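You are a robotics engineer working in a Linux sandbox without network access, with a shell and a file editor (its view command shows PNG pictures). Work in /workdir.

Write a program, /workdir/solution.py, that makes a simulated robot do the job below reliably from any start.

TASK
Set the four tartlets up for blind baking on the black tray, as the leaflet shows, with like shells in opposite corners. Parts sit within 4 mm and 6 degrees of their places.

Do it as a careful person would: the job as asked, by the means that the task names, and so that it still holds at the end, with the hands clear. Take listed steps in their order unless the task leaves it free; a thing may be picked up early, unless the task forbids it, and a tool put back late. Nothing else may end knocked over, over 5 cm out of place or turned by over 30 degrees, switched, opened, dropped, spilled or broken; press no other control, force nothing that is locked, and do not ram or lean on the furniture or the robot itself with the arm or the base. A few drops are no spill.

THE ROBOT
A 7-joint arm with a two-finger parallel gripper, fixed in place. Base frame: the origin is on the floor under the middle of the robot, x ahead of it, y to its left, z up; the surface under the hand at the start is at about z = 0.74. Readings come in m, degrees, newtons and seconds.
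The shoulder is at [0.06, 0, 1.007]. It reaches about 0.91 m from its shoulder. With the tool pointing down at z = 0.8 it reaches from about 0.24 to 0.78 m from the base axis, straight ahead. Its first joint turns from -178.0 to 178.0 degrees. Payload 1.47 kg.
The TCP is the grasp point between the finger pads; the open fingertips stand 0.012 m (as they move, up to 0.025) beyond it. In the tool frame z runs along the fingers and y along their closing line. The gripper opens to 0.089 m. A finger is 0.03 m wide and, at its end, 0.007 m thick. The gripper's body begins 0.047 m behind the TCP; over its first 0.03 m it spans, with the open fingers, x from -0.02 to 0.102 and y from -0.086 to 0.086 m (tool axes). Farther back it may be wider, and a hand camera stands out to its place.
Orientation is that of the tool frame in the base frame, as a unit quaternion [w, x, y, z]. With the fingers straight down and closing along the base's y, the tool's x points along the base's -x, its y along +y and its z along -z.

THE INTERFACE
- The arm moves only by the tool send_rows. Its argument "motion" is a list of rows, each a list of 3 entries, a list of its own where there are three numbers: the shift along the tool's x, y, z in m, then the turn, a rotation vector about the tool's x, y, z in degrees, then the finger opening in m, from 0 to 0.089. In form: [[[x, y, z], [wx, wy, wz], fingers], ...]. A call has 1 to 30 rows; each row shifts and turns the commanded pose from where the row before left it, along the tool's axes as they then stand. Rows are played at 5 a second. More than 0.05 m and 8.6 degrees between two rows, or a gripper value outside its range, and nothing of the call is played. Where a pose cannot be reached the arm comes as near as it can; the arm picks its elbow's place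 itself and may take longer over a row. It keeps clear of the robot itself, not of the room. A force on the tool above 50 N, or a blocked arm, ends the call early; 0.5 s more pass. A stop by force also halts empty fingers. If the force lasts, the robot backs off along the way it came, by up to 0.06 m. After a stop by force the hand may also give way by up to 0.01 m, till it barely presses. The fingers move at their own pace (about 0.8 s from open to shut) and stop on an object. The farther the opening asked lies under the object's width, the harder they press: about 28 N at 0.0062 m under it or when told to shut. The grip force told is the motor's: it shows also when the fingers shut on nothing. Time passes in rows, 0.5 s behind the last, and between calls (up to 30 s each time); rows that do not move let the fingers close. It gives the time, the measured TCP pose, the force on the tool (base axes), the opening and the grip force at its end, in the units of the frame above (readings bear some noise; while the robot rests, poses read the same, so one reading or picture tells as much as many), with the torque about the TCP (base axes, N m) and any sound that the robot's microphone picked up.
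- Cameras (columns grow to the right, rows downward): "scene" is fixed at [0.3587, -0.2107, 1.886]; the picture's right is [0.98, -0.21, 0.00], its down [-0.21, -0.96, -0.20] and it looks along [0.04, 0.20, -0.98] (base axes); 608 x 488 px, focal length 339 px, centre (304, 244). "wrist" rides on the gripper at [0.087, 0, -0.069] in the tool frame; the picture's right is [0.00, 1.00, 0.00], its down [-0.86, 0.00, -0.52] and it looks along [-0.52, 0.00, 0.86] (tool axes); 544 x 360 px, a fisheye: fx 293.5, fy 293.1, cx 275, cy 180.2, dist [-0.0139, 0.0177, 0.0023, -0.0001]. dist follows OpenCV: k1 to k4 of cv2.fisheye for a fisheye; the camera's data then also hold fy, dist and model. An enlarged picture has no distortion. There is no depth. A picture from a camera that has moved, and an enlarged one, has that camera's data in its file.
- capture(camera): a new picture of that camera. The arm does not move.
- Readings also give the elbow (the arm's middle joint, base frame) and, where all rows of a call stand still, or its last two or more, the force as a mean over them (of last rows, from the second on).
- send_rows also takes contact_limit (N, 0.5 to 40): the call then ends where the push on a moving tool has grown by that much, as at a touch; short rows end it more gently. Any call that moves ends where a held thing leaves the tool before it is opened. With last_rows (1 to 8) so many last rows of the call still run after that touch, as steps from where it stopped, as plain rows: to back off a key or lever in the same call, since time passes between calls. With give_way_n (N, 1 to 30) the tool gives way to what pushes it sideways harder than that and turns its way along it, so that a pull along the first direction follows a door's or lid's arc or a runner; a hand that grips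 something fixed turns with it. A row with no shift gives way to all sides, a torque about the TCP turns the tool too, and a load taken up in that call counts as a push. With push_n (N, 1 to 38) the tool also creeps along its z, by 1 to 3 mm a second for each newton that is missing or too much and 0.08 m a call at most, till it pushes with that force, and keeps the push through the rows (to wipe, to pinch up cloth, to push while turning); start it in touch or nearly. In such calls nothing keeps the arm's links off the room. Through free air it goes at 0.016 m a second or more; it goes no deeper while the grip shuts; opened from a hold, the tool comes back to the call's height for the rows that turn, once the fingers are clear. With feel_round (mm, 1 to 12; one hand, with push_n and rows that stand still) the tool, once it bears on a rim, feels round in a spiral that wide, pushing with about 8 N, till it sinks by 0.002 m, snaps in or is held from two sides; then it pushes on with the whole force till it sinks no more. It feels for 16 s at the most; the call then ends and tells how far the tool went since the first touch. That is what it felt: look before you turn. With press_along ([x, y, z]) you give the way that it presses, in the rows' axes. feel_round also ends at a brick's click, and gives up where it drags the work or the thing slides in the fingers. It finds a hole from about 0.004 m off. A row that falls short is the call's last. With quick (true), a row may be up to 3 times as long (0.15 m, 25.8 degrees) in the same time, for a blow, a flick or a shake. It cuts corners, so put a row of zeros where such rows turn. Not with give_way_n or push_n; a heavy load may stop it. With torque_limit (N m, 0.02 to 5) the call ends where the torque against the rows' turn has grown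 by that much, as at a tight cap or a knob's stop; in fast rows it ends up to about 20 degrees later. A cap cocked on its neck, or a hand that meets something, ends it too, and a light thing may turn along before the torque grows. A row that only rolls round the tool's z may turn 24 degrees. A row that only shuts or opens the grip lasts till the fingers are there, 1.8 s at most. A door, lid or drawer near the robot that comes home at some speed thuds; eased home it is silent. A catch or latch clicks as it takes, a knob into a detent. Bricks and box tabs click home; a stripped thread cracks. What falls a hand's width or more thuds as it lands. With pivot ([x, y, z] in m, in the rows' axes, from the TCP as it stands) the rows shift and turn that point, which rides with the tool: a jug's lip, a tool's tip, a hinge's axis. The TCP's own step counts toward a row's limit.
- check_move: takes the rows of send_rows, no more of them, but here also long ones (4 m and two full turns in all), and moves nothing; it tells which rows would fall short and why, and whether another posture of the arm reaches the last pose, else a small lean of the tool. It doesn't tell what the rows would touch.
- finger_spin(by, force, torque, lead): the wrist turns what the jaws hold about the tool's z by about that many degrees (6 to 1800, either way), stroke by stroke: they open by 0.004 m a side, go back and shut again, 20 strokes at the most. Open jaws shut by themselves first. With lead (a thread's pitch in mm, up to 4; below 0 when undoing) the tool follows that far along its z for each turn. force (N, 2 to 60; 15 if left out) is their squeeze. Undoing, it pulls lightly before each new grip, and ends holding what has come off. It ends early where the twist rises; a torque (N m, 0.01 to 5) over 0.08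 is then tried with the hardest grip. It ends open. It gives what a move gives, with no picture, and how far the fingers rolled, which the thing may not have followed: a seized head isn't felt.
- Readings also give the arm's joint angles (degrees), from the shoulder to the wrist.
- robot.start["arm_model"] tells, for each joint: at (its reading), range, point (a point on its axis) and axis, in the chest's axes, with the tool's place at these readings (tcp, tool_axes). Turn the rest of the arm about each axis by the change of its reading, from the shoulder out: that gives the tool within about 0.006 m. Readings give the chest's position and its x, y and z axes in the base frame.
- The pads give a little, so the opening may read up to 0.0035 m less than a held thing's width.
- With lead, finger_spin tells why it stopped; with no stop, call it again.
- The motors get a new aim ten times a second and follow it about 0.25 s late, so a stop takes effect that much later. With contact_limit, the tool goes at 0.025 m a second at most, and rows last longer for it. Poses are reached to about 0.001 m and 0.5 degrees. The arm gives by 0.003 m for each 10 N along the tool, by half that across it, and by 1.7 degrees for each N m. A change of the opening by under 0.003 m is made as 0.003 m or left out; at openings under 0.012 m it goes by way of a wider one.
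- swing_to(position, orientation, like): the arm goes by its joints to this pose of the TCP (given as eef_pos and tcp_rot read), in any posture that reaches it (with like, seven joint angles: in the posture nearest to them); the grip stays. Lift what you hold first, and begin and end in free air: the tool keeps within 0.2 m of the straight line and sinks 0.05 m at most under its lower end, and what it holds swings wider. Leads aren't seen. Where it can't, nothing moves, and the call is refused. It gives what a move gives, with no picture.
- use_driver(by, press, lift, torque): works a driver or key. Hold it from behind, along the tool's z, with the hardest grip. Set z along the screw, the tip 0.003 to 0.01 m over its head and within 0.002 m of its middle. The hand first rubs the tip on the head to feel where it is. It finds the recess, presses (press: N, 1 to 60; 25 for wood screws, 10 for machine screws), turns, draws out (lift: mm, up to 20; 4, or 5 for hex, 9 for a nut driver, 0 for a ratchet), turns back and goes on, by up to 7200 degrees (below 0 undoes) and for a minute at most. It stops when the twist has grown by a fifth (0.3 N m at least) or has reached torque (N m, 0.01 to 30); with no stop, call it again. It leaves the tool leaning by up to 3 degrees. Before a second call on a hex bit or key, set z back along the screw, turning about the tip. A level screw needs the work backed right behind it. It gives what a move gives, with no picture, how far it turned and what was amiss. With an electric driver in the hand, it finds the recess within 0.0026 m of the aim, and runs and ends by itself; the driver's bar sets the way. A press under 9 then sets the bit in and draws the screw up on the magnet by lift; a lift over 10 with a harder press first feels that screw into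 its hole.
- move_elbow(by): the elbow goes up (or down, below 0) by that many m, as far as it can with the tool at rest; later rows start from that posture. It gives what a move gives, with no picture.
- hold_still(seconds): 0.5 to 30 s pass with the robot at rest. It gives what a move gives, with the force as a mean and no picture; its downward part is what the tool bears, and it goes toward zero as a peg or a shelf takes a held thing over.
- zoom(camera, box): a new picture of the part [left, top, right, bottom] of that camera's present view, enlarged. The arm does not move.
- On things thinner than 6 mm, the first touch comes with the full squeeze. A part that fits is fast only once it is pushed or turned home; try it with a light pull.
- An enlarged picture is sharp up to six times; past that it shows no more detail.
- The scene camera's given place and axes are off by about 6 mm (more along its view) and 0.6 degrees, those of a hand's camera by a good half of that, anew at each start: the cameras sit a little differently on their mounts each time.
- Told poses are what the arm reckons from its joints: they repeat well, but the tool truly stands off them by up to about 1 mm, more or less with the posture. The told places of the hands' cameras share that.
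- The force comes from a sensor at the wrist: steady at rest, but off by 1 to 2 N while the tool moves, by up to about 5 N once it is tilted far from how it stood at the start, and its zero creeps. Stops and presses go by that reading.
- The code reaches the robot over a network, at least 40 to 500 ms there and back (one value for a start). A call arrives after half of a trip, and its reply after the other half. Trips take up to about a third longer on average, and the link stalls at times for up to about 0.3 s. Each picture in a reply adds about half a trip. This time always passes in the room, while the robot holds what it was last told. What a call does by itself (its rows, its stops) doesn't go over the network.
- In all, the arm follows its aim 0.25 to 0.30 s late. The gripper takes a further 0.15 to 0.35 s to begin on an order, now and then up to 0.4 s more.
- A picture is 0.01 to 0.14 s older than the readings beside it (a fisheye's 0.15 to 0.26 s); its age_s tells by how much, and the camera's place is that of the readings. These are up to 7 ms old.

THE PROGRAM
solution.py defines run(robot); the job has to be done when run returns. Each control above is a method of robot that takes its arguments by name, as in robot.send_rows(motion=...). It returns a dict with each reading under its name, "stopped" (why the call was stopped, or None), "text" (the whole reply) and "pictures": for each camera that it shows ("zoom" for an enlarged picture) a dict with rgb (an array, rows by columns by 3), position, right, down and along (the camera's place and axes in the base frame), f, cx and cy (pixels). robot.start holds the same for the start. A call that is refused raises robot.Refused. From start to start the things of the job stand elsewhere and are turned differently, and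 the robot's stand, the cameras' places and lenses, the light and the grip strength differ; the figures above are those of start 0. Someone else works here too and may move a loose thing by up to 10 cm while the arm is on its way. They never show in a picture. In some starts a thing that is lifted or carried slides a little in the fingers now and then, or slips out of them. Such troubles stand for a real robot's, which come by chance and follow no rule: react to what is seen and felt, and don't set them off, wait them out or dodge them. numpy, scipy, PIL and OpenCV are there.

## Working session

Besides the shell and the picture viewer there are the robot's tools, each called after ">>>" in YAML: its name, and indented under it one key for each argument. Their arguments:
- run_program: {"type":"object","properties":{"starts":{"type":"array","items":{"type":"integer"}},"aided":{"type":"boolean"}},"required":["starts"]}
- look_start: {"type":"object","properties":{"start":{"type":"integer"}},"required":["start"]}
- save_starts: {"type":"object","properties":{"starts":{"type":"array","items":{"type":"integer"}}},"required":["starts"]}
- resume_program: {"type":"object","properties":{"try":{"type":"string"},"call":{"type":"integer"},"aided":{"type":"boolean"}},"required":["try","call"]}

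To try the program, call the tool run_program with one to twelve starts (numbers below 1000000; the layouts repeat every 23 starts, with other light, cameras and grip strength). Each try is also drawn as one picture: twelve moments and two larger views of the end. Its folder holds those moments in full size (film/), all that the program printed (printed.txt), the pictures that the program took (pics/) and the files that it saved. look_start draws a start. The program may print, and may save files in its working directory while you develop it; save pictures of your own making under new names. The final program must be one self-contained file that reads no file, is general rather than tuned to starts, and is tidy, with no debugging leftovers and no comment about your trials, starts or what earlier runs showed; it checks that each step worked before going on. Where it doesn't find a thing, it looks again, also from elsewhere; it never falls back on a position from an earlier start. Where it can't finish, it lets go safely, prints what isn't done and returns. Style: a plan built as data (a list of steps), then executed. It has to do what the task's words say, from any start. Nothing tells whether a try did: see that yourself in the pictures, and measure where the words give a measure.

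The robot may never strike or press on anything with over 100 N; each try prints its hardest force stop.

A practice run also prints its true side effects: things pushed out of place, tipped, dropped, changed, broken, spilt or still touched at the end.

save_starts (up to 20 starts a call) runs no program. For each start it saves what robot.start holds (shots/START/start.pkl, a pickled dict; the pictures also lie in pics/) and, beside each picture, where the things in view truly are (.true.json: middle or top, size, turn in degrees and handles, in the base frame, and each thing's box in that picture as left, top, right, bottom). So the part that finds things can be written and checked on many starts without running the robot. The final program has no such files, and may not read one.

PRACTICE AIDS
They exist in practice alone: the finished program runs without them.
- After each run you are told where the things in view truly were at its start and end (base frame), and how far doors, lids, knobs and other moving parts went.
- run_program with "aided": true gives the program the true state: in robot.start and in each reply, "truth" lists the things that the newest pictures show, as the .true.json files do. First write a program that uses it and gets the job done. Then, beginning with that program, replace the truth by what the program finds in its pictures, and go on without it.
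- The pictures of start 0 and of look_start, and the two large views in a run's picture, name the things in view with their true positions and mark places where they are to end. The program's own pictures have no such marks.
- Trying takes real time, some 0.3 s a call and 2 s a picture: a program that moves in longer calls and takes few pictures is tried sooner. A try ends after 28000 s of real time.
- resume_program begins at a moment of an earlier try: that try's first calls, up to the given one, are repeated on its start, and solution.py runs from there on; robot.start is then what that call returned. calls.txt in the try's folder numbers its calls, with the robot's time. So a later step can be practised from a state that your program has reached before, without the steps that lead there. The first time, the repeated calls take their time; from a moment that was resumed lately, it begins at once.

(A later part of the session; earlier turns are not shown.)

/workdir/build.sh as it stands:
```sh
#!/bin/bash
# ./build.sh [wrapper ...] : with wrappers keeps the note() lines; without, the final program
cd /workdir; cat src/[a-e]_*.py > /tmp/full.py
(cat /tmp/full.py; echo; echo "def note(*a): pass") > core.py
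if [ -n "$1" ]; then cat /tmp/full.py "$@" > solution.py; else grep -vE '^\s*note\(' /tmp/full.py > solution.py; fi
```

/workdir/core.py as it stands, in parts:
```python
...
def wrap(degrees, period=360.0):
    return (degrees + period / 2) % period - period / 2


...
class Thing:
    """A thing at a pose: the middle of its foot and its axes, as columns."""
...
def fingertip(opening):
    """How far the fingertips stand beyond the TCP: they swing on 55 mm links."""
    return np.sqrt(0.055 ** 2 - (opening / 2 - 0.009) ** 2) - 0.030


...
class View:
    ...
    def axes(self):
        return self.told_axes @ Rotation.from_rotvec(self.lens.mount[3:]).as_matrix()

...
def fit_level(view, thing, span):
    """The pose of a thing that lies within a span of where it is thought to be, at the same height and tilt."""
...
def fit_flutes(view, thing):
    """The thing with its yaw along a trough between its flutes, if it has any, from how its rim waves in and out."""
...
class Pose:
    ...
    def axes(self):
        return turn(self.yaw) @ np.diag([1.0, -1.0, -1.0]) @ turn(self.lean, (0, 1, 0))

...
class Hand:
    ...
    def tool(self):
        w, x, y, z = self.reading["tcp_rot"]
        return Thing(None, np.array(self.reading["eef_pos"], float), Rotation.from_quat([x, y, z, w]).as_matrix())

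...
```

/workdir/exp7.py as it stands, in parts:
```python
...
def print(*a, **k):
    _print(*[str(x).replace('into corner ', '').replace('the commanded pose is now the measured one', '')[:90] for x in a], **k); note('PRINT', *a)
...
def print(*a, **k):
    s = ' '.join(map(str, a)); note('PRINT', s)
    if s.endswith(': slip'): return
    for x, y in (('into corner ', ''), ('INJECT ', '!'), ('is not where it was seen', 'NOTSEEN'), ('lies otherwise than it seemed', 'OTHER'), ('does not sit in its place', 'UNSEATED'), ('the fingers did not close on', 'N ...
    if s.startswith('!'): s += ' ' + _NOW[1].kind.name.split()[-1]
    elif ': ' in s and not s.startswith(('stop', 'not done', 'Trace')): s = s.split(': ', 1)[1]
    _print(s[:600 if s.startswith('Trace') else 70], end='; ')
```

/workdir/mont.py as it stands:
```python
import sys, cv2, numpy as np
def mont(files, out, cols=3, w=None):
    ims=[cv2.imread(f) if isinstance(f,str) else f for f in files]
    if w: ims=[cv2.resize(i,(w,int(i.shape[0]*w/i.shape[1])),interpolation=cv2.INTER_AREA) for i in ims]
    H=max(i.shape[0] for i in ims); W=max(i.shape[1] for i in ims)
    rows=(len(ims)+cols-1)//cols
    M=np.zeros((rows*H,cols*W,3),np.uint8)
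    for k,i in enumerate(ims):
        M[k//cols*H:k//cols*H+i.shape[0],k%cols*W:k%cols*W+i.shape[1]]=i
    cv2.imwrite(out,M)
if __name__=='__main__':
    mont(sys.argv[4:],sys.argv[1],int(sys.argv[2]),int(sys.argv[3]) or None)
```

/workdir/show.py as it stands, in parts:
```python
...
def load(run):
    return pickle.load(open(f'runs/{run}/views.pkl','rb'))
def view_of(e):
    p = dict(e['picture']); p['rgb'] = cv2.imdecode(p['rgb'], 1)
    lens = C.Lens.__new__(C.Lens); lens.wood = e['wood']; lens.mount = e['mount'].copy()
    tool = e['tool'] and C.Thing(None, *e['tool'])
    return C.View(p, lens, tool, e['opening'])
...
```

```bash
cd /workdir && cat src/e_job.py
```

```text
# -------------------------------------------------------------------------------------- the job

TRAVEL_HEIGHT = 0.06        # of the fingertips, or of what they hold, over the table
STANDOFF = 0.014            # of the fingertips over a thing while it is looked at
UPRIGHT_REACH, MOST_LEAN_TO_PLACE = 0.71, 10
FRAME_OFF_CENTRE = 0.001    # from here on the frame is shifted in the tray
GOOD_FIT = 0.55
ATTEMPTS = 12
SURVEYS = (     # step in heading, reach, height over the shoulder and lean of the hand
    (33, 0.5, 0.113, 35), (28, 0.44, 0.15, 40), (23, 0.5, 0.07, 28))
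CALIBRATION_VIEWS = (   # twist, height and side step of the hand over a loose bottom
    (0, 0.15, 0.08), (-85, 0.15, 0), (-85, 0.05, 0), (0, 0.05, 0), (85, 0.05, 0), (85, 0.15, 0))


class Job:
    """Carries the plan out, step by step, and mends what goes wrong."""

    def __init__(self, robot):
        self.hand, self.scene = Hand(robot), None
        self.held = None        # the thing in the fingers, in the tool's axes
        self.refuge = None      # a free spot for the held thing, and the hand's yaw there
        self.drifts = [0.0]     # how far along the closing line things have ended from where they were aimed

    # -- getting to know the table

    def prepare(self):
        for survey in SURVEYS:
            try:
                views = self.survey(*survey)
                self.scene = Scene(views)
                self.calibrate()
                self.scene = Scene(views)
                return
            except Trouble as trouble:
                print(f"looking again: {trouble}")
                note("TROUBLE", trouble)
        raise Trouble("the table could not be made out")

    def survey(self, step, reach, height, lean):
        """Wide views round the shoulder: where the hand is, and on to either side for as long as the table shows."""
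        hand, shots, headings = self.hand, [], [bearing(self.hand.tool.at - SHOULDER)]
        if hand.tool.at[2] < TABLE + 0.15:
            hand.move(hand.pose.shifted(UP * 0.12))

        def table_at(heading):
            patch = Chart(views, SHOULDER + turn(heading) @ [0.62, 0, 0], 0.18, 0.005)
            return abs(heading) < 170 and patch.mask("wood").mean() > 0.25
        while True:
            hand.swing(Pose(SHOULDER + turn(headings[-1]) @ [reach, 0, height], headings[-1], lean))
            shots.append(hand.capture())
            hand.lens = Lens([picture for picture, _, _ in shots])
            views = [View(picture, hand.lens, tool, opening) for picture, tool, opening in shots]
            further = [heading for heading in (min(headings) - step, max(headings) + step) if table_at(heading)]
            if not further:
                return views
            headings.append(further[0])

    def calibrate(self):
        """Finds how the camera sits on its mount, from a loose bottom seen from several sides."""
        hand = self.hand
        discs = [thing for thing in self.scene.loose if thing.kind is BOTTOM and thing.at[2] > TABLE]
        if not discs:
            raise Trouble("no loose bottom is to be seen on the rail")
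        disc = min(discs, key=lambda thing: abs(apart(thing.at, SHOULDER) - 0.45))
        heading, marks, sightings = bearing(disc.at - SHOULDER), ring(BOTTOM.radius, BOTTOM.height, count=12)[0], []
        hand.swing(Pose(SHOULDER + turn(heading) @ [0.45, 0, -0.05], heading))
        for twist, height, aside in CALIBRATION_VIEWS:
            pose = Pose(disc.at + UP * height, heading + twist)
            hand.move(pose.shifted(aside * pose.axes[:, 1]), opening=WIDE)
            view = hand.look_at((disc.at, 0.045))
            rough = Chart([view], disc.at, 0.05, 0.001, RAIL_HEIGHT).find(BOTTOM, 0.4)
            if not rough:
                raise Trouble("the loose bottom is not where it was seen")
            found, _ = refine(view, fit_level(view, rough[0].lifted_to(RAIL_HEIGHT), 0.006)[0], ROUND_MOVES)
            sightings.append((view, view.pixels(found.point(marks))))

        def misfit(values):
            """In mm at the disc; a mount far off its told place counts against it."""
            hand.lens.mount, foot = values[:6], np.array([*values[6:], disc.at[2]])
            errors = [(view.pixels(foot + marks) - pixels).ravel() * np.linalg.norm(foot - view.eye) / view.picture["f"]
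                      for view, pixels in sightings]
            return np.r_[np.concatenate(errors) / 0.001, values[:3] / 0.004, values[3:6] / 0.007]
        errors = misfit(least_squares(misfit, np.r_[np.zeros(6), disc.at[:2]], x_scale=1e-3).x)
        note("calibrated", hand.lens.mount * 1000, np.sqrt(np.mean(errors[:-6] ** 2)))
        if np.sqrt(np.mean(errors[:-6] ** 2)) > 0.8:
            raise Trouble("the views of the loose bottom do not agree")

    def look_from_above(self, point, height, yaw=None):
        """A wide view straight down on a point, or as nearly so as the hand has room for."""
        heading, reach = bearing(point - SHOULDER), max(apart(point, SHOULDER), 0.26 + 0.8 * height)
        eyes = [SHOULDER + turn(heading) @ [reach - less, 0, TABLE + height - SHOULDER[2]]
                for less in np.arange(0, 0.4, 0.04)]
        yaws = [heading] if yaw is None else [yaw, heading + wrap(yaw - heading) / 2, heading]
        self.travel(self.scene.best_view(self.hand.looking_down(eye, yaw) for eye in eyes for yaw in yaws), WIDE)
        return self.hand.look()

    def sweep(self, near):
        """Views of the table and their maps: first round a point, then part by part, the nearest part first."""
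        points = self.scene.table_spots(22.5, (0.48, 0.7), 0.03)
        for point in [near] + sorted(points, key=lambda point: apart(point, near)):
            view = self.look_from_above(point, 0.3)
            yield view, Chart([view], view.eye, 0.36, 0.0025)

    def search(self, kind):
        """Looks for the missing things of a kind. Much is grey, so a loose bottom must also show its outline."""
        scene, sightings = self.scene, []
        for view, chart in self.sweep(self.hand.tool.at):
            for thing in chart.find(kind, 0.4):
                with suppress(Trouble):
                    belief = fit_resting(view, thing, 0.008, scene.supports(thing))[1] if kind is BOTTOM else 1.0
                    sightings.append((belief - 0.16 * scene.misses(thing), thing))
                    note("sighted", kind.name, thing.at[:2], sightings[-1][0])
            sightings.sort(key=lambda sighting: -sighting[0])
            scene.adopt(thing for belief, thing in sightings if belief > 0.7)
            if not scene.missing(kind):
                return
        scene.adopt(thing for _, thing in sightings)

    def find_tray(self, yaw):
        """A view from straight above the tray, and its pose there; it is looked for if it has been moved."""
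        known, pattern = self.scene.tray, FRAME if self.scene.placed else TRAY
        sightings = (rough for _, chart in self.sweep(known.at) for rough in chart.find(pattern, 0.4))
        for rough in chain([known], sightings):
            rough = Thing(TRAY, rough.at, turn(known.yaw + wrap(rough.yaw - known.yaw, 180)))
            view = self.look_from_above(rough.at, 0.19, yaw)
            tray, quality = fit_tray(view, rough)
            if quality > 0.7:
                return view, tray
        raise Trouble("the tray is not to be found")

    def measure_tray(self, yaw=None):
        """Measures the tray and, in the same view, what lies open on it. What is not seen gets a closer look."""
        scene, unseen = self.scene, []
        view, tray = self.find_tray(yaw)
        scene.move_tray(tray)
        for step in scene.uncovered():
            thing, quality = fit_level(view, scene.placed[step], 0.004)
            note("top", step, tray.local(thing.at)[:2] * 1000 - 1000 * HOLE_OFFSET * (step.corner or (0, 0)), quality)
            if quality > 0.45:
                scene.placed[step] = thing
            elif step.corner:
                unseen.append(step)
        for step in unseen:
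            self.check_again(step)

    # -- moving about

    @property
    def carried(self):
        """The held thing, where it is now."""
        return self.hand.tool.absolute(self.held)

    def carrying(self, foot, yaw):
        """The pose of the hand that has the held thing upright with its foot at a point."""
        axis = self.held.axes[:, 2]
        pose = Pose(foot, yaw, float(np.degrees(np.arctan2(axis[0], -axis[2]))))
        return pose.shifted(-pose.axes @ self.held.at)

    def travel(self, goal, opening=None):
        """Rises over everything on the table, goes across, round the leaflet and the stand, and comes down."""
        if self.hand.wound_up and not self.held:
            self.hand.unwind()
        start, leaflet = self.hand.pose, obstacle_points(self.scene.leaflet)
        height = TABLE + TRAVEL_HEIGHT + (start.at[2] - self.carried.at[2] if self.held else 0.025)
        first, last = (pose.shifted(UP * max(height - pose.at[2], 0)) for pose in (start, goal))

        def drawn_in(pose, reach):
            way = (pose.at - SHOULDER) * [1, 1, 0]
            return pose.shifted(way * min(reach / np.linalg.norm(way) - 1, 0))

        def gap(route):
            poses = [a.towards(b, share) for a, b in zip(route, route[1:]) for share in np.linspace(0, 1, 12)]
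            return min(min(pose.clearance(leaflet, WIDE) for pose in poses), 0.035)
        detours = [[first, drawn_in(first, reach), drawn_in(last, reach), last] for reach in (0.62, 0.54, 0.46)]
        path = [start, *max([[first, last]] + detours, key=gap), goal]
        path = [b for a, b in zip(path, path[1:]) if np.linalg.norm(a.at - b.at) > 0.001 or b is goal]
        self.hand.move(*path, opening=opening, pace=0.03 if self.held else 0.04)

    # -- picking up and putting down

    def examine(self, thing):
        """The exact pose of a thing that the hand stands over."""
        view = self.hand.look() if thing.kind is FRAME else self.hand.look_at((thing.at + UP * 0.01, 0.05))
        found, quality = fit_resting(view, thing, 0.008, self.scene.supports(thing))
        note("examined", found.at, found.tilt, quality)
        if quality < max(GOOD_FIT - 0.05 * self.scene.misses(thing), 0.45):
            self.scene.doubt(thing)
            raise Trouble(f"the {thing.kind.name} is not where it was seen")
        return fit_flutes(view, found)

    def pick(self, thing, grasp):
        """Takes a loose thing, and gives where it lay."""
        hand, scene, kind = self.hand, self.scene, thing.kind
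        over = kind.height - kind.grip_height + kind.bite
        scene.loose.remove(thing)
        scene.failed_grasps.append(grasp)
        self.travel(grasp.backed(over + STANDOFF + (0.03 if kind is FRAME else 0)),
                    WIDE if kind in (FRAME, WEIGHT) else approach_opening(kind) + 0.006)
        found = self.examine(thing)
        if scene.needs_pinch(found) != scene.needs_pinch(thing) or found.tilt > thing.tilt + PROPPED:
            scene.failed_grasps.pop()
            scene.loose.append(found)
            raise Trouble(f"the {kind.name} lies otherwise than it seemed")
        grasp = scene.grasp(found, grasp.yaw + (found.yaw - thing.yaw if kind is FRAME else 0), grasp.lean)
        hand.move(grasp.backed(over + STANDOFF), opening=approach_opening(kind), pace=0.02)
        if hand.feel(grasp) and hand.tool.at[2] > grasp.at[2] + 0.002:
            raise Trouble(f"the fingers met something on the way to the {kind.name}")
        if scene.needs_pinch(found):
            hand.pinch(kind.grip_width + 0.004)
            hand.pinch(kind.grip_width - 0.004)
        else:
            hand.fingers(kind.grip_width - kind.squeeze)
        if not hand.gripping or abs(hand.opening - kind.grip_width) > 0.005:
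            raise Trouble(f"the fingers did not close on the {kind.name}")
        scene.failed_grasps.pop()
        self.held = hand.tool.relative(found)
        self.held.at[1] -= hand.tool.local(found.grip)[1]     # the fingers have centred it
        return found

    def lower(self, goal, force):
        """Lowers the held thing until it touches; gives how far over the goal that was."""
        self.hand.feel(goal, force, 0.0017)
        if not self.hand.gripping:
            raise Trouble(f"the {self.held.kind.name} has left the fingers")
        note("touch", (self.hand.tool.at - goal.at) * 1000)
        return self.hand.tool.at[2] - goal.at[2]

    def let_go(self):
        kind, self.held = self.held.kind, None
        self.hand.fingers(kind.grip_width + 0.007)

    def put_aside(self):
        """Puts the held thing down at its refuge."""
        hand, (spot, yaw) = self.hand, self.refuge
        self.travel(self.carrying(spot.at + UP * 0.02, yaw))
        self.lower(self.carrying(spot.at + UP * 0.0015, yaw), 3)
        self.scene.loose.append(replace(spot, axes=turn(self.carried.yaw)))
        self.let_go()
        hand.move(hand.pose.backed(0.04))

    def restage(self, thing, spot):
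        """Moves a thing to a spot on the table from where it can be taken well."""
        grasp, yaw = self.scene.choose_grasp(thing, spot)
        self.refuge = spot, yaw
        self.pick(thing, grasp)
        self.put_aside()
        return self.scene.loose[-1]

    def fetch(self, step):
        """Picks up a thing for a step, and gives the yaw of the hand to set it down with."""
        scene, kind = self.scene, step.kind
        things = [thing for thing in scene.loose if thing.kind is kind]
        if not things:
            raise Trouble(f"no {kind.name} is to be found")
        thing = min(things, key=lambda thing: (not scene.on_tray(thing), apart(thing.at, SHOULDER)))
        if scene.on_tray(thing) or thing.tilt > PROPPED:
            came_from = self.refuge and self.refuge[0].kind is kind
            thing = self.restage(thing, self.refuge[0] if came_from else scene.free_spot(thing))
        grasp, yaw = scene.choose_grasp(thing, scene.place_of(step))
        if kind is FRAME:
            self.measure_tray(yaw)
            grasp, yaw = scene.choose_grasp(thing, scene.place_of(step))
        elif grasp.lean > MOST_LEAN_TO_PLACE and apart(thing.at, SHOULDER) > UPRIGHT_REACH:
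            thing = self.restage(thing, scene.free_spot(thing))
            grasp, yaw = scene.choose_grasp(thing, scene.place_of(step))
        self.refuge = self.pick(thing, grasp), self.hand.pose.yaw
        return yaw

    # -- setting things in their places

    def set_frame(self, step, yaw):
        """Lowers the frame into the tray. Caught on the rim, it slopes down to the side where there is room."""
        hand, place = self.hand, self.scene.place_of(step)
        self.travel(self.carrying(place.at + UP * 0.036, yaw))
        aside, guesses = np.zeros(3), [place.axes @ [*corner, 0] for corner in CORNERS]
        for _ in range(7):
            view = hand.look()
            frame, quality = fit_free(view, self.carried, 0.004, self.carried.at[2] - TABLE - np.array([0, 0.005]))
            if quality < 0.4:
                raise Trouble("the frame cannot be made out in the fingers")
            self.held = hand.tool.relative(frame)
            goal = self.carrying(place.at + aside, hand.pose.yaw + wrap(place.yaw - frame.yaw, 180))
            hand.move(goal.shifted(UP * 0.02), pace=0.02)
            if self.lower(goal.shifted(UP * -0.001), 4) < 0.0025:
                break
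            frame, _ = fit_free(hand.look(), self.carried, 0.004, PERCHES)
            note("perch", frame.at, frame.tilt, frame.axes[:2, 2])
            if is_seated(frame):
                break
            if frame.tilt > 1.2:
                aside = aside + 0.002 * frame.axes[:, 2] * [1, 1, 0] / np.hypot(*frame.axes[:2, 2])
            else:
                guesses.append(guesses.pop(0))
                aside = 0.002 * guesses[0]
            hand.move(hand.pose.shifted(UP * 0.025), pace=0.02)
        else:
            raise Trouble("the frame does not go into the tray")
        self.release_frame(step, yaw)
        self.centre_frame(step, yaw)

    def centre_frame(self, step, yaw):
        """Shifts the frame to the middle of the tray, just off its floor, since every corner shares its offset."""
        hand, scene = self.hand, self.scene
        for _ in range(2):
            self.measure_tray(yaw)
            frame = scene.placed[step]
            if apart(frame.at, scene.tray.at) < FRAME_OFF_CENTRE:
                return
            grasp, _ = scene.choose_grasp(frame, frame)
            scene.loose.append(scene.placed.pop(step))
            middle = self.pick(frame, grasp).at + scene.tray.at - frame.at
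            gripped, _ = fit_level(hand.look(), self.carried, 0.003)
            goal = hand.pose.shifted((middle - gripped.at) * [1, 1, 0])
            hand.move(hand.pose.shifted(UP * 0.002), goal.shifted(UP * 0.002), pace=0.002)
            self.lower(goal, 4)
            self.release_frame(step, yaw)

    def release_frame(self, step, yaw):
        self.let_go()
        self.hand.move(self.hand.pose.shifted(UP * 0.04))
        self.check_frame(step, yaw)

    def check_frame(self, step, yaw=None):
        scene, place = self.scene, self.scene.place_of(step)
        view = self.look_from_above(place.at, 0.19, yaw)
        frame, quality = fit_free(view, place, 0.006, PERCHES)
        note("check", step, frame.at - place.at, frame.tilt, quality)
        if quality < GOOD_FIT or not is_seated(frame):
            raise Trouble("the frame does not lie flat in the tray")
        scene.tray = Thing(TRAY, frame.at, turn(frame.yaw)).lifted_to(0.0)
        scene.placed[step] = frame.levelled(FRAME.seat)

    def sight_socket(self, view, step):
        """The step's place as a view shows it."""
        place, socket = self.scene.place_of(step), self.scene.vessel(step)
        seen, quality = fit_level(view, socket, 0.005)
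        if quality < 0.45:
            raise Trouble(f"the {socket.kind.name} is not where it was seen")
        return replace(place, at=place.at + seen.at - socket.at)

    def set_round(self, step, yaw):
        """Lowers a round thing into its socket, and lets go before the fingers land on anything."""
        hand, kind, place = self.hand, step.kind, self.scene.place_of(step)
        if kind.fluted:
            yaw += wrap(place.yaw - self.carried.yaw - yaw + hand.pose.yaw, 360 / FLUTES)
        viewing = self.carrying(place.lifted_to(TRAVEL_HEIGHT).at - 0.03 * turn(yaw)[:, 0], yaw)
        self.travel(viewing)
        place = self.sight_socket(hand.look_at((self.carried.grip, 0.04), (place.at + UP * 0.01, 0.045)), step)
        across, drift = turn(yaw)[:, 1], np.clip(np.mean(self.drifts), -0.0012, 0.0012)
        aim = replace(place, at=place.at + self.scene.correction(step) - drift * across)
        goal, above = self.carrying(aim.at, yaw), self.carrying(aim.lifted_to(0.036).at, yaw)
        lean = np.radians(goal.lean)
        lowest = goal.at[2] - fingertip(kind.grip_width) * np.cos(lean) - 0.015 * abs(np.sin(lean))
        goal = goal.shifted(UP * max(0.001, TABLE + kind.brim + 0.002 - lowest))
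        hand.move(above.shifted(UP * 0.01), above, pace=0.02)
        if self.lower(goal, 3) > 0.008:
            raise Trouble(f"the {kind.name} met something above its place")
        self.let_go()
        hand.move(hand.pose.shifted(UP * 0.035), viewing.shifted(0.01 * turn(yaw)[:, 0]), pace=0.03)
        self.check_round(step, hand.look_at((place.at + UP * 0.01, 0.045)), place)
        if kind.play:
            self.drifts.append((self.scene.placed[step].at - aim.at) @ across)
        note("drift", np.mean(self.drifts) * 1000)

    def check_round(self, step, view, place):
        """Counts a thing as placed if it sits level and square in its place, and as loose if it only lies there."""
        scene, kind = self.scene, step.kind
        scene.placed.pop(step, None)
        scene.loose = [thing for thing in scene.loose if thing not in scene.strays(step)]
        thing, quality = fit_resting(view, place, 0.004, [kind.seat])
        note("check", step, (thing.at - place.at) * 1000, thing.tilt, quality)
        if quality < 0.5:
            if kind is BOTTOM and Chart([view], place.at, 0.01, 0.001, kind.seat).mask("black").mean() < 0.5:
                scene.loose.append(place)       # something covers the hole of the tin
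            raise Trouble(f"the {kind.name} is not to be made out in its place")
        thing = fit_flutes(view, thing)
        if flaw(thing, place):
            scene.loose.append(thing)
            raise Trouble(f"the {kind.name} lies {flaw(thing, place)}")
        scene.placed[step] = thing

    def check_again(self, step):
        """Goes back to a step's place and checks it."""
        if step.kind is FRAME:
            self.check_frame(step)
            self.scene.loose = [thing for thing in self.scene.loose if thing.kind is not FRAME]
        else:
            place = self.scene.place_of(step)
            yaws = bearing(place.at - SHOULDER) + np.array([0, 40, -40, 80, -80])
            poses = (Pose(place.lifted_to(0.09).at - 0.025 * turn(yaw)[:, 0], yaw) for yaw in yaws)
            self.travel(self.scene.best_view(poses), WIDE)
            view = self.hand.look_at((place.at + UP * 0.01, 0.045))
            self.check_round(step, view, self.sight_socket(view, step) if step.kind is BOTTOM else place)

    def square_up(self, step, thing):
        """Turns a fluted thing where it sits, so that it need not be lifted out."""
        hand, scene = self.hand, self.scene
        found = self.pick(thing, scene.choose_grasp(thing, thing)[0])
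        yaw = hand.pose.yaw + wrap(scene.tray.yaw - found.yaw, 360 / FLUTES)
        hand.move(self.carrying(self.carried.at + UP * 0.001, yaw))
        self.let_go()
        hand.move(hand.pose.shifted(UP * 0.035))
        self.check_again(step)

    def free_bottom(self, step):
        """Levels a loose bottom that is wedged in its tin: the tin goes down over the frame's knob and up again."""
        hand, scene, tin_step = self.hand, self.scene, Step(TIN, step.corner)
        knob, tin = scene.placed[Step(FRAME)].point(UP * FRAME.height), scene.placed[tin_step]
        grasp, _ = scene.choose_grasp(tin, tin)
        self.refuge = scene.free_spot(tin), grasp.yaw
        scene.loose.append(scene.placed.pop(tin_step))
        self.pick(tin, grasp)
        self.travel(self.carrying(knob + UP * 0.016, grasp.yaw))
        low = self.carrying(knob - UP * 0.013, grasp.yaw)
        self.lower(low, 3)
        hand.move(*(low.shifted(0.0028 * way) for way in ring(1, 0, count=8)[1][[*range(8), 0]]), low)
        hand.move(low.shifted(UP * 0.016), pace=0.002)
        self.set_round(tin_step, grasp.yaw)
        self.check_again(step)

    # -- the steps

    def free_hand(self):
        """Leaves the hand empty and clear above the things."""
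        hand = self.hand
        if self.held and hand.gripping:
            if hand.wound_up:
                hand.unwind()
            self.put_aside()
        self.held = None
        if hand.gripping:
            hand.fingers(min(hand.opening + 0.008, WIDE))
        if hand.tool.at[2] < TABLE + 0.08:
            hand.move(hand.pose.shifted(UP * (TABLE + 0.09 - hand.tool.at[2])))

    def carry_out(self, step):
        scene = self.scene
        if scene.strays(step):
            with suppress(Trouble):
                return self.check_again(step)
        for thing in scene.strays(step):
            if step.kind is BOTTOM:
                return self.free_bottom(step)
            if flaw(thing, scene.place_of(step)) == "turned":
                return self.square_up(step, thing)
        yaw = self.fetch(step)
        return (self.set_frame if step.kind is FRAME else self.set_round)(step, yaw)

    def undone(self):
        return [step for step in PLAN if not self.scene or step not in self.scene.placed]

    def work(self):
        """Does the first step that is not done, till none is left. The tray is measured after each layer."""
        scene, troubles, measured = self.scene, Counter(), True
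        while self.undone() or not measured:
            step = (self.undone() or PLAN[-1:])[0]
            note("STEP", step)
            try:
                self.free_hand()
                if scene.missing(step.kind):
                    self.search(step.kind)
                if measured:
                    self.carry_out(step)
                    measured = step.corner not in (None, CORNERS[-1])
                else:
                    self.measure_tray()
                    measured = True
            except Trouble as trouble:
                print(f"{step}: {trouble}")
                note("TROUBLE", trouble)
                troubles[step] += 1
                measured = not scene.placed
                if troubles[step] == ATTEMPTS:
                    raise Trouble(f"{step} failed {ATTEMPTS} times") from trouble

    def withdraw(self):
        self.free_hand()
        heading = bearing(self.hand.tool.at - SHOULDER)
        self.travel(Pose(SHOULDER + turn(heading) @ [0.42, 0, -0.03], heading), WIDE)


def run(robot):
    job = Job(robot)
    try:
        job.prepare()
        job.work()
    except Trouble as trouble:
        print(f"stopping: {trouble}")
    if job.scene:
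        try:
            job.withdraw()
        except Trouble as trouble:
            print(f"the hand could not withdraw: {trouble}")
    print("not done: " + "; ".join(map(str, job.undone())) if job.undone() else "the four tartlets are set up")
```

```bash
cd /workdir && cat dev.py; echo ------; cat exp8.py; echo ------; cat exp7.py; echo -----; cat cfg0.py cfg.py; echo -----; cat ed.py; echo ----; cat ends.py; echo ----; cat gr.py; echo; cat mkres.py; cat last.py; cat show.py
```

```text
# ---- development wrapper (not part of the final program)
import pickle as _pickle, sys as _sys
class _Logged:
    def __init__(s, robot): s._r = robot; s.start = robot.start; s.Refused = robot.Refused; s.n = 0; s.out = open('trace.txt', 'w'); s.truth = None; s.last = robot.start
    def __getattr__(s, name):
        f = getattr(s._r, name)
        def call(**kw):
            r = f(**kw); s.n += 1
            if 'truth' in r: s.truth = r['truth']
            if 'eef_pos' in r:
                s.last = r
                o = ''
                if s.truth and r['gripper_force'] > 2:
                    things = s.truth['things'] if isinstance(s.truth, dict) else s.truth
                    x = min(things, key=lambda x: np.linalg.norm(np.subtract(x['centre'], r['eef_pos'])))
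                    w, *v = r['tcp_rot']; rel = Rotation.from_quat([*v, w]).inv().apply(np.subtract(x['centre'], r['eef_pos']))
                    if np.linalg.norm(rel) < .06: o = f"IN {x['name'][:9]} {np.round(rel * 1000).astype(int)} tilt{x['tilt']}"
                s.out.write(f"{s.n} {_sys._getframe(3).f_code.co_name} {name} {len(kw.get('motion', []))} {o} t{r['time_s']} p{r['eef_pos']} F{r['ft_force']} T{r['wrist_torque']} o{r['opening']} g{r['gripper_force']} q{[int(q) for q in r['joint angles']]} {r['stopped'] or ''} {[l for l in r['text'].splitlines() if 'sound' in l or 'hear' in l] or ''}\n")
            else: s.out.write(f"{s.n} {name}\n")
            s.out.flush()
            return r
        return call
_LOG = []; _ROBOT = None
def note(*a):
    _ROBOT.out.write('   # ' + ' '.join(np.array2string(np.round(x, 4), suppress_small=True, max_line_width=300) if isinstance(x, np.ndarray) else str(np.round(x, 4)) if isinstance(x, (np.ndarray, float)) else str(x) for x in a) + '\n'); _ROBOT.out.flush()
_view_init = View.__init__
def _init(self, picture, lens, tool=None, opening=None):
    _view_init(self, picture, lens, tool, opening); self.number = len(_LOG)
    p = dict(picture); p['rgb'] = cv2.imencode('.png', p['rgb'])[1]
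    _LOG.append(dict(picture=p, wood=lens.wood, mount=lens.mount.copy(), tool=tool and (tool.at, tool.axes), opening=opening, call=_ROBOT.n, truth=_ROBOT.truth, fits=[]))
    note('view', self.number)
View.__init__ = _init
_refine = refine
def refine(view, thing, freedoms):
    t, q = _refine(view, thing, freedoms)
    if _QUIET: return t, q
    _LOG[view.number]['fits'].append(([k for k, v in globals().items() if v is t.kind][0], t.at, t.axes, len(freedoms), q, _sys._getframe(2).f_code.co_name))
    note('fit', view.number, t.kind.name, len(freedoms), t.at, 'yaw %.1f tilt %.1f q %.2f' % (t.yaw, t.tilt, q))
    return t, q
_QUIET = []; _fit_free = fit_free
def fit_free(view, thing, span, heights, *more):
    _QUIET.append(1)
    try: t, q = _fit_free(view, thing, span, heights, *more)
    finally: _QUIET.pop()
    _LOG[view.number]['fits'].append(([k for k, v in globals().items() if v is t.kind][0], t.at, t.axes, 6, q, 'free'))
    note('free', view.number, t.kind.name, t.at, 'yaw %.1f tilt %.1f q %.2f' % (t.yaw, t.tilt, q))
    return t, q
class _P(_pickle.Pickler):
    def persistent_id(s, o): return next((k for k, v in globals().items() if v is o), None) if isinstance(o, Kind) else None
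class _U(_pickle.Unpickler):
    def persistent_load(s, k): return globals()[k]
import io as _io
_STATES = {}; _carry = Job.carry_out
def _carry_out(self, step):
    pack = lambda t: t and (t.kind, t.at, t.axes); sc = self.scene; b = _io.BytesIO()
    _P(b).dump(dict(wood=self.hand.lens.wood, mount=self.hand.lens.mount, fixed=[pack(t) for t in (sc.tray, sc.rail, sc.leaflet)], loose=[pack(t) for t in sc.loose], placed=[(s.kind, s.corner, pack(t)) for s, t in sc.placed.items()]))
    _STATES[_ROBOT.n] = b.getvalue(); note('state at call', _ROBOT.n)
    return _carry(self, step)
Job.carry_out = _carry_out
def _resume(robot, blob):
    shot = robot.capture(camera='wrist'); robot.start = dict(robot.hold_still(seconds=0.5), pictures=shot['pictures'])
    job = Job(robot); d = _U(_io.BytesIO(blob)).load(); job.hand.asked = round(job.hand.opening, 3)
    job.hand.lens = Lens.__new__(Lens); job.hand.lens.wood, job.hand.lens.mount = d['wood'], d['mount']
    sc = job.scene = Scene.__new__(Scene); sc.tray, sc.rail, sc.leaflet = (Thing(*t) for t in d['fixed']); sc.failed_grasps, sc.missed = [], []
    sc.loose = [Thing(*t) for t in d['loose']]; sc.placed = {Step(k, c): Thing(*t) for k, c, t in d['placed']}
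    return job
_run = run
def run(robot):
    global _ROBOT
    _ROBOT = _Logged(robot)
    try: _run(_ROBOT)
    except Exception:
        import traceback; print(traceback.format_exc()[-600:]); _ROBOT.capture(camera='scene')
    finally: _pickle.dump(_LOG, open('views.pkl', 'wb')); _pickle.dump(_STATES, open('states.pkl', 'wb'))
------

# force turned tins and shells on the first attempt
_TURNED = set(); _sr = Job.set_round
def _sr2(self, step, yaw):
    if step.kind.fluted and step not in _TURNED and step.corner in CORNERS[1:] and (step.kind is not TIN or step.corner == CORNERS[2]):
        _TURNED.add(step); self.held.axes = self.held.axes @ turn(7)
    return _sr(self, step, yaw)
Job.set_round = _sr2
------

# random fault injection
_RNG = None; _FAULT = {}; _DONE = set(); _NOW = [None]
_co = Job.carry_out
def _co2(self, step):
    global _RNG
    if _RNG is None:
        _RNG = np.random.default_rng(int(abs(sum(_ROBOT.start['pictures']['scene']['rgb'][5].ravel().astype(int)))) + SEED)
        for s in PLAN:
            if _RNG.random() < RATE: _FAULT[s] = str(_RNG.choice(KINDS if s.kind is not FRAME else [k for k in KINDS if k != 'tray']))
    _NOW[0] = _FAULT.get(step) if step not in _DONE else None; _NOW[1:] = [step]
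    if _NOW[0] == 'tray':
        _DONE.add(step); t = self.scene.tray; print('INJECT tray')
        self.scene.move_tray(Thing(TRAY, t.at + turn(_RNG.uniform(120, 240))[:, 0] * .07, turn(t.yaw + 8)))
    return _co(self, step)
Job.carry_out = _co2
_tr = Job.travel
def _travel(self, goal, opening=None):
    if self.held and _NOW[0] in ('early', 'mid') and _sys._getframe(1).f_code.co_name.startswith('set_'):
        hand, kind = self.hand, _NOW[0]; _NOW[0] = None; _DONE.add(_NOW[1])
        up = hand.pose.shifted(UP * (_RNG.uniform(.02, .045) if kind == 'early' else TABLE + TRAVEL_HEIGHT - self.carried.at[2]))
        hand.move(up, pace=.03)
        share = _RNG.uniform(.1, 1)
        if kind == 'mid': hand.move(up.towards(goal.shifted(UP * (up.at[2] - goal.at[2])), share), pace=.03)
        hand.fingers(hand.opening + .006); print('INJECT', kind, np.round(share, 1), end=' ')
        raise Trouble('slip')
    return _tr(self, goal, opening)
Job.travel = _travel
_ss = Job.sight_socket; _cr = Job.check_round; _lo = Job.lower
def _ss2(self, view, step):
    place = self._true = _ss(self, view, step)
    if _NOW[0] == 'offset':
        _NOW[0] = None; _DONE.add(step); d = _RNG.uniform(.004, .008); print('INJECT offset', step.kind.name, round(d * 1000), end=' ')
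        return replace(place, at=place.at + turn(_RNG.uniform(0, 360))[:, 1] * d)
    return place
Job.sight_socket = _ss2
def _cr2(self, step, view, place):
    if _sys._getframe(1).f_code.co_name == 'set_round': place = self._true
    try: _cr(self, step, view, place)
    finally:
        if _ROBOT.truth:
            key = {TIN: 'fluted', BOTTOM: 'loose', WEIGHT: 'weight'}.get(step.kind, 'shell')
            x = min((x for x in _ROBOT.truth if key in x['name']), key=lambda x: apart(x['centre'], place.at), default=None)
            if x:
                note('TRUTH', x['name'], x['centre'], x['tilt'], step in self.scene.placed)
                if x['tilt'] > 2 and apart(x['centre'], place.at) < .03: print('[tilt', x['tilt'], 'ACCEPTED]' if step in self.scene.placed else 'caught]', end=' ')
Job.check_round = _cr2
_mt = Job.measure_tray
def _mt2(self, yaw=None):
    _mt(self, yaw)
    if _NOW[0] == 'offset' and _NOW[1].kind is FRAME and yaw is not None:
        _NOW[0] = None; _DONE.add(_NOW[1]); print('INJECT frame offset'); self.scene.tray.at = self.scene.tray.at + turn(_RNG.uniform(0, 360))[:, 1] * .0035
Job.measure_tray = _mt2
_print = print
def print(*a, **k):
    _print(*[str(x).replace('into corner ', '').replace('the commanded pose is now the measured one', '')[:90] for x in a], **k); note('PRINT', *a)
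_pr2 = print; _last = [None]
def print(*a, **k):
    s = ' '.join(map(str, a)); note('PRINT', s)
    if s.endswith(': slip'): return
    for x, y in (('into corner ', ''), ('INJECT ', '!'), ('is not where it was seen', 'NOTSEEN'), ('lies otherwise than it seemed', 'OTHER'), ('does not sit in its place', 'UNSEATED'), ('the fingers did not close on', 'NOGRIP')): s = s.replace(x, y)
    if s.startswith('!'): s += ' ' + _NOW[1].kind.name.split()[-1]
    elif ': ' in s and not s.startswith(('stop', 'not done', 'Trace')): s = s.split(': ', 1)[1]
    _print(s[:600 if s.startswith('Trace') else 70], end='; ')
-----
SEED, RATE, KINDS = 0, 0, []
SEED, RATE, KINDS = 0, .4, ['early', 'mid', 'mid', 'offset', 'tray', 'early', 'mid', 'offset']
-----
def sub(f, a, b):
    s = open(f).read(); assert s.count(a) == 1, (f, a[:60], s.count(a)); open(f, 'w').write(s.replace(a, b))
def between(f, a, b, new):
    s = open(f).read(); i = s.index(a); j = s.index(b, i) if b else len(s); open(f, 'w').write(s[:i] + new + s[j:])
A, B, C, D, E = (f'src/{n}.py' for n in ('a_model', 'b_sight', 'c_hand', 'd_scene', 'e_job'))
----
"""stdin lines: start | tray x y yaw | frame x y yaw | tins (x y yaw)*4 | shells (x y yaw)*4, cocoa marked c | weights (x y)*4, in mm"""
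import sys, numpy as np
wrap=lambda a,p:(a+p/2)%p-p/2
for line in sys.stdin:
    if not line.strip(): continue
    s,tray,frame,tins,shells,weights=[p.split() for p in line.split('|')]
    tx,ty,ta=map(float,tray); c,n=np.cos(np.radians(ta)),np.sin(np.radians(ta))
    loc=lambda x,y:np.array([c*(x-tx)+n*(y-ty),-n*(x-tx)+c*(y-ty)])
    off=lambda x,y:np.hypot(*(abs(loc(x,y))-[52,41]))
    f=list(map(float,frame)); out=[f"{s[0]}: frame {np.hypot(*loc(*f[:2])):.1f}mm/{abs(wrap(f[2]-ta,180)):.0f}deg"]
    cocoa=[i//3 for i,v in enumerate(shells) if v.endswith('c')]
    for name,v in (('tins',tins),('shells',shells)):
        v=np.array([float(x.rstrip('c')) for x in v]).reshape(-1,3)
        out.append(f"{name} {max(off(*r[:2]) for r in v):.1f}mm/{max(abs(wrap(r[2]-ta,18)) for r in v):.0f}deg n={len({tuple(np.sign(loc(*r[:2]))) for r in v})}")
    out.append('cocoa '+str([int(np.prod(np.sign(loc(*v[i,:2])))) for i in cocoa]))
    w=np.array(weights,float).reshape(-1,2); out.append(f"weights {max(off(*r) for r in w):.1f}mm n={len({tuple(np.sign(loc(*r))) for r in w})}")
    print(' | '.join(out))
----
import sys,re
for run in sys.argv[2:]:
    L=open(f'runs/{run}/trace.txt').read().splitlines()
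    for i,l in enumerate(L):
        if 'TROUBLE' in l and 'shell lies turned' in l:
            k=0; on=False
            print('==',run,l.strip())
            for m in L[i+1:i+int(sys.argv[1])]:
                if '# examined' in m: on=True
                if 'STEP' in m and on and 'into' in m and k>6: break
                if on and (re.match(r'\d+ (feel|fingers|move)',m) or 'examined' in m or 'TROUBLE' in m):
                    print(re.sub(r' T\[.*?\]| q\[.*?\]|send_rows','',m)[:150]); k+=1
                    if k>5: break

"""mkres.py RUN CALL exp.py : solution.py that resumes the job's state and runs experiment(job)"""
import sys, pickle, subprocess
blob = pickle.load(open(f'runs/{sys.argv[1]}/states.pkl','rb'))[int(sys.argv[2])]
open('tmp/res.py','w').write(f"_BLOB = {blob!r}\n" + open(sys.argv[3]).read() + "\ndef _run(robot):\n    experiment(_resume(robot, _BLOB))\n")
subprocess.run(['./build.sh','dev.py',*sys.argv[4:],'tmp/res.py'])
"""last.py RUN : montage of each start's last wrist picture"""
import sys, glob
from mont import mont
files=[sorted(glob.glob(d+'/pics/*wrist*.png')+glob.glob(d+'/pics/*wrist*.jpg'))[-1] for d in sorted(glob.glob(f'runs/{sys.argv[1]}_*'))]
print(files); mont(files+sys.argv[2:],'/tmp/m.png',3 if len(files)+len(sys.argv[2:])>4 else 2,544)
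import sys, pickle, cv2, numpy as np
import core as C
from mont import mont
def load(run):
    return pickle.load(open(f'runs/{run}/views.pkl','rb'))
def view_of(e):
    p = dict(e['picture']); p['rgb'] = cv2.imdecode(p['rgb'], 1)
    lens = C.Lens.__new__(C.Lens); lens.wood = e['wood']; lens.mount = e['mount'].copy()
    tool = e['tool'] and C.Thing(None, *e['tool'])
    return C.View(p, lens, tool, e['opening'])
def draw(e, fits=True, scale=1, extra=()):
    v = view_of(e); img = np.ascontiguousarray(v.picture['rgb'][..., ::-1])
    img = cv2.resize(img, None, fx=scale, fy=scale, interpolation=cv2.INTER_CUBIC)
    things = [C.Thing(getattr(C, f[0]), f[1], f[2]) for f in e['fits']] if fits else []
    for t, col in zip(things + list(extra), [(0,0,255),(0,255,0),(255,0,0),(255,0,255),(0,255,255)]*9):
        pts = t.point(t.outline(v.eye)[0])
        for (x, y), s in zip((v.pixels(pts) + .5) * scale, v.shows(pts)):
            if s: cv2.circle(img, (int(x), int(y)), 1, col, -1)
    return img
if __name__ == '__main__':
    run, cols, w = sys.argv[1], int(sys.argv[2]), int(sys.argv[3]); L = load(run); files = []
    for a in sys.argv[4:]:
        n = int(a.rstrip('n')); img = draw(L[n], not a.endswith('n'), 2 if w > 600 else 1)
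        cv2.imwrite(f'/tmp/v{a}.png', img); files.append(f'/tmp/v{a}.png')
    mont(files, '/tmp/m.png', cols, w)
```

```bash
cd /workdir && ls runs | awk -F_ '{a[$1]=a[$1]" "$2} END{for(k in a) print k, a[k]}' | sed 's/start//g' | sort | tail -24; python3 - <<'E'
import pickle
L=pickle.load(open('/workdir/runs/024_start75/views.pkl','rb'))
for e in L:
    if any(f[-1]=='sight_socket' for f in e['fits']):
        print(e['call'], e['opening'], [f[0] for f in e['fits']], e['tool'][0]); 
        t=e['truth']
print(t[0] if isinstance(t,list) else t)
E
```

```text
020  23
021  24 46
022  70 73
023  69 71 72 74
024  75 76 77 78 79 80
025  92 93 94 95
026  96 97 98 99
027  100 101 102 103 115 116 117 118
028  103 115 116 118
029  119 120 121 122 123
030  119 124 125
031  119 124 125
032  138 141 144 149
033  12 13 14 15 16
034  17 18 19 20 21 22
035  18
036  18
037  18
038  18
039  18
040  18
041  18
043  18
044  20 24 34
53 0.0568 ['HOLE'] [0.3844 0.4677 0.8323]
66 0.0572 ['HOLE'] [0.4686 0.4123 0.8323]
80 0.0572 ['HOLE'] [0.5073 0.484  0.8324]
102 0.0576 ['HOLE'] [0.4279 0.5353 0.8322]
137 0.0439 ['TIN'] [0.3838 0.4662 0.8203]
150 0.0439 ['TIN'] [0.4653 0.4105 0.8198]
163 0.0439 ['TIN'] [0.5116 0.4798 0.8212]
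175 0.0439 ['TIN'] [0.4282 0.5346 0.821 ]
200 0.0508 ['TIN'] [0.3856 0.4636 0.8357]
213 0.0512 ['TIN'] [0.4657 0.411  0.8348]
234 0.0508 ['TIN'] [0.5146 0.4782 0.8344]
247 0.0508 ['TIN'] [0.4323 0.5319 0.8357]
261 0.0172 ['COCOA'] [0.3829 0.4648 0.8448]
274 0.0168 ['PLAIN'] [0.4677 0.4121 0.8456]
287 0.0172 ['COCOA'] [0.5118 0.4805 0.8446]
299 0.0168 ['PLAIN'] [0.4287 0.5359 0.8448]
{'name': 'baking tray', 'centre': [0.466, 0.498, 0.749], 'size': [0.206, 0.176, 0.018], 'yaw': -34.0, 'tilt': 0, 'foot_top_z': [0.74, 0.758]}
```

```bash
cd /workdir && ./build.sh && cat > t25.py <<'E'
import sys, glob, pickle, numpy as np, core as C
from show import view_of
rng=np.random.default_rng(0); R={'tin':[], 'plain':[], 'cocoa':[]}
for d in sorted(glob.glob('runs/02[3456]_*')+glob.glob('runs/03[05]_*')+glob.glob('runs/010_*')):
    try: L=pickle.load(open(d+'/views.pkl','rb'))
    except Exception: continue
    for n,e in enumerate(L):
        if not e['truth'] or not any(f[-1]=='sight_socket' for f in e['fits']) or not 0.048<e['opening']<0.06: continue
        x=min(e['truth'],key=lambda x:np.linalg.norm(np.subtract(x['centre'],e['tool'][0])))
        if np.linalg.norm(np.subtract(x['centre'],e['tool'][0]))>.05: continue
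        key='tin' if 'tin' in x['name'] else 'cocoa' if 'cocoa' in x['name'] else 'plain'
        kind={'tin':C.TIN,'plain':C.PLAIN,'cocoa':C.COCOA}[key]
        v=view_of(e); tool=v.tool
        lean=np.degrees(np.arccos(-tool.axes[2,2]))
        top=tool.at+tool.axes[:,2]*(C.fingertip(kind.grip_width)-kind.bite)
        t=C.Thing(kind,top-C.UP*kind.height)
        f,q=C.fit_level(v,t,0.003); g=C.fit_flutes(v,f)
        err=C.wrap(g.yaw-x['yaw'],18)
        R[key].append((err,q,x['tilt'],(x['centre'][2]-t.at[2]-.009)*1000,lean))
        if abs(err)>1.8 or x['tilt']>2: print(d[5:],n,key,'err %.1f q %.2f tilt %s dz %.1f lean %.0f'%R[key][-1])
for k,r in R.items():
    r=np.array(r); print(k,len(r),'mean %.2f sd %.2f'%(r[:,0].mean(),r[:,0].std()),'q',np.percentile(r[:,1],[0,10,50]).round(2))
E
python3 t25.py
```

```text
023_start69 145 plain err -2.4 q 0.70 tilt 0 dz -1.2 lean 0
024_start75 58 cocoa err 2.1 q 0.56 tilt 1 dz -0.9 lean 0
024_start76 22 tin err -1.2 q 0.72 tilt 3 dz 0.6 lean 0
025_start95 26 tin err -0.9 q 0.63 tilt 4 dz 0.8 lean 0
025_start95 70 cocoa err -3.3 q 0.67 tilt 4 dz -1.6 lean 0
026_start97 68 cocoa err 2.0 q 0.66 tilt 1 dz -1.3 lean 0
tin 69 mean 0.15 sd 0.47 q [0.63 0.74 0.84]
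plain 26 mean -0.18 sd 0.79 q [0.65 0.7  0.77]
cocoa 26 mean 0.31 sd 1.06 q [0.54 0.59 0.67]/workdir/t25.py:14: RuntimeWarning: invalid value encountered in arccos
  lean=np.degrees(np.arccos(-tool.axes[2,2]))
```

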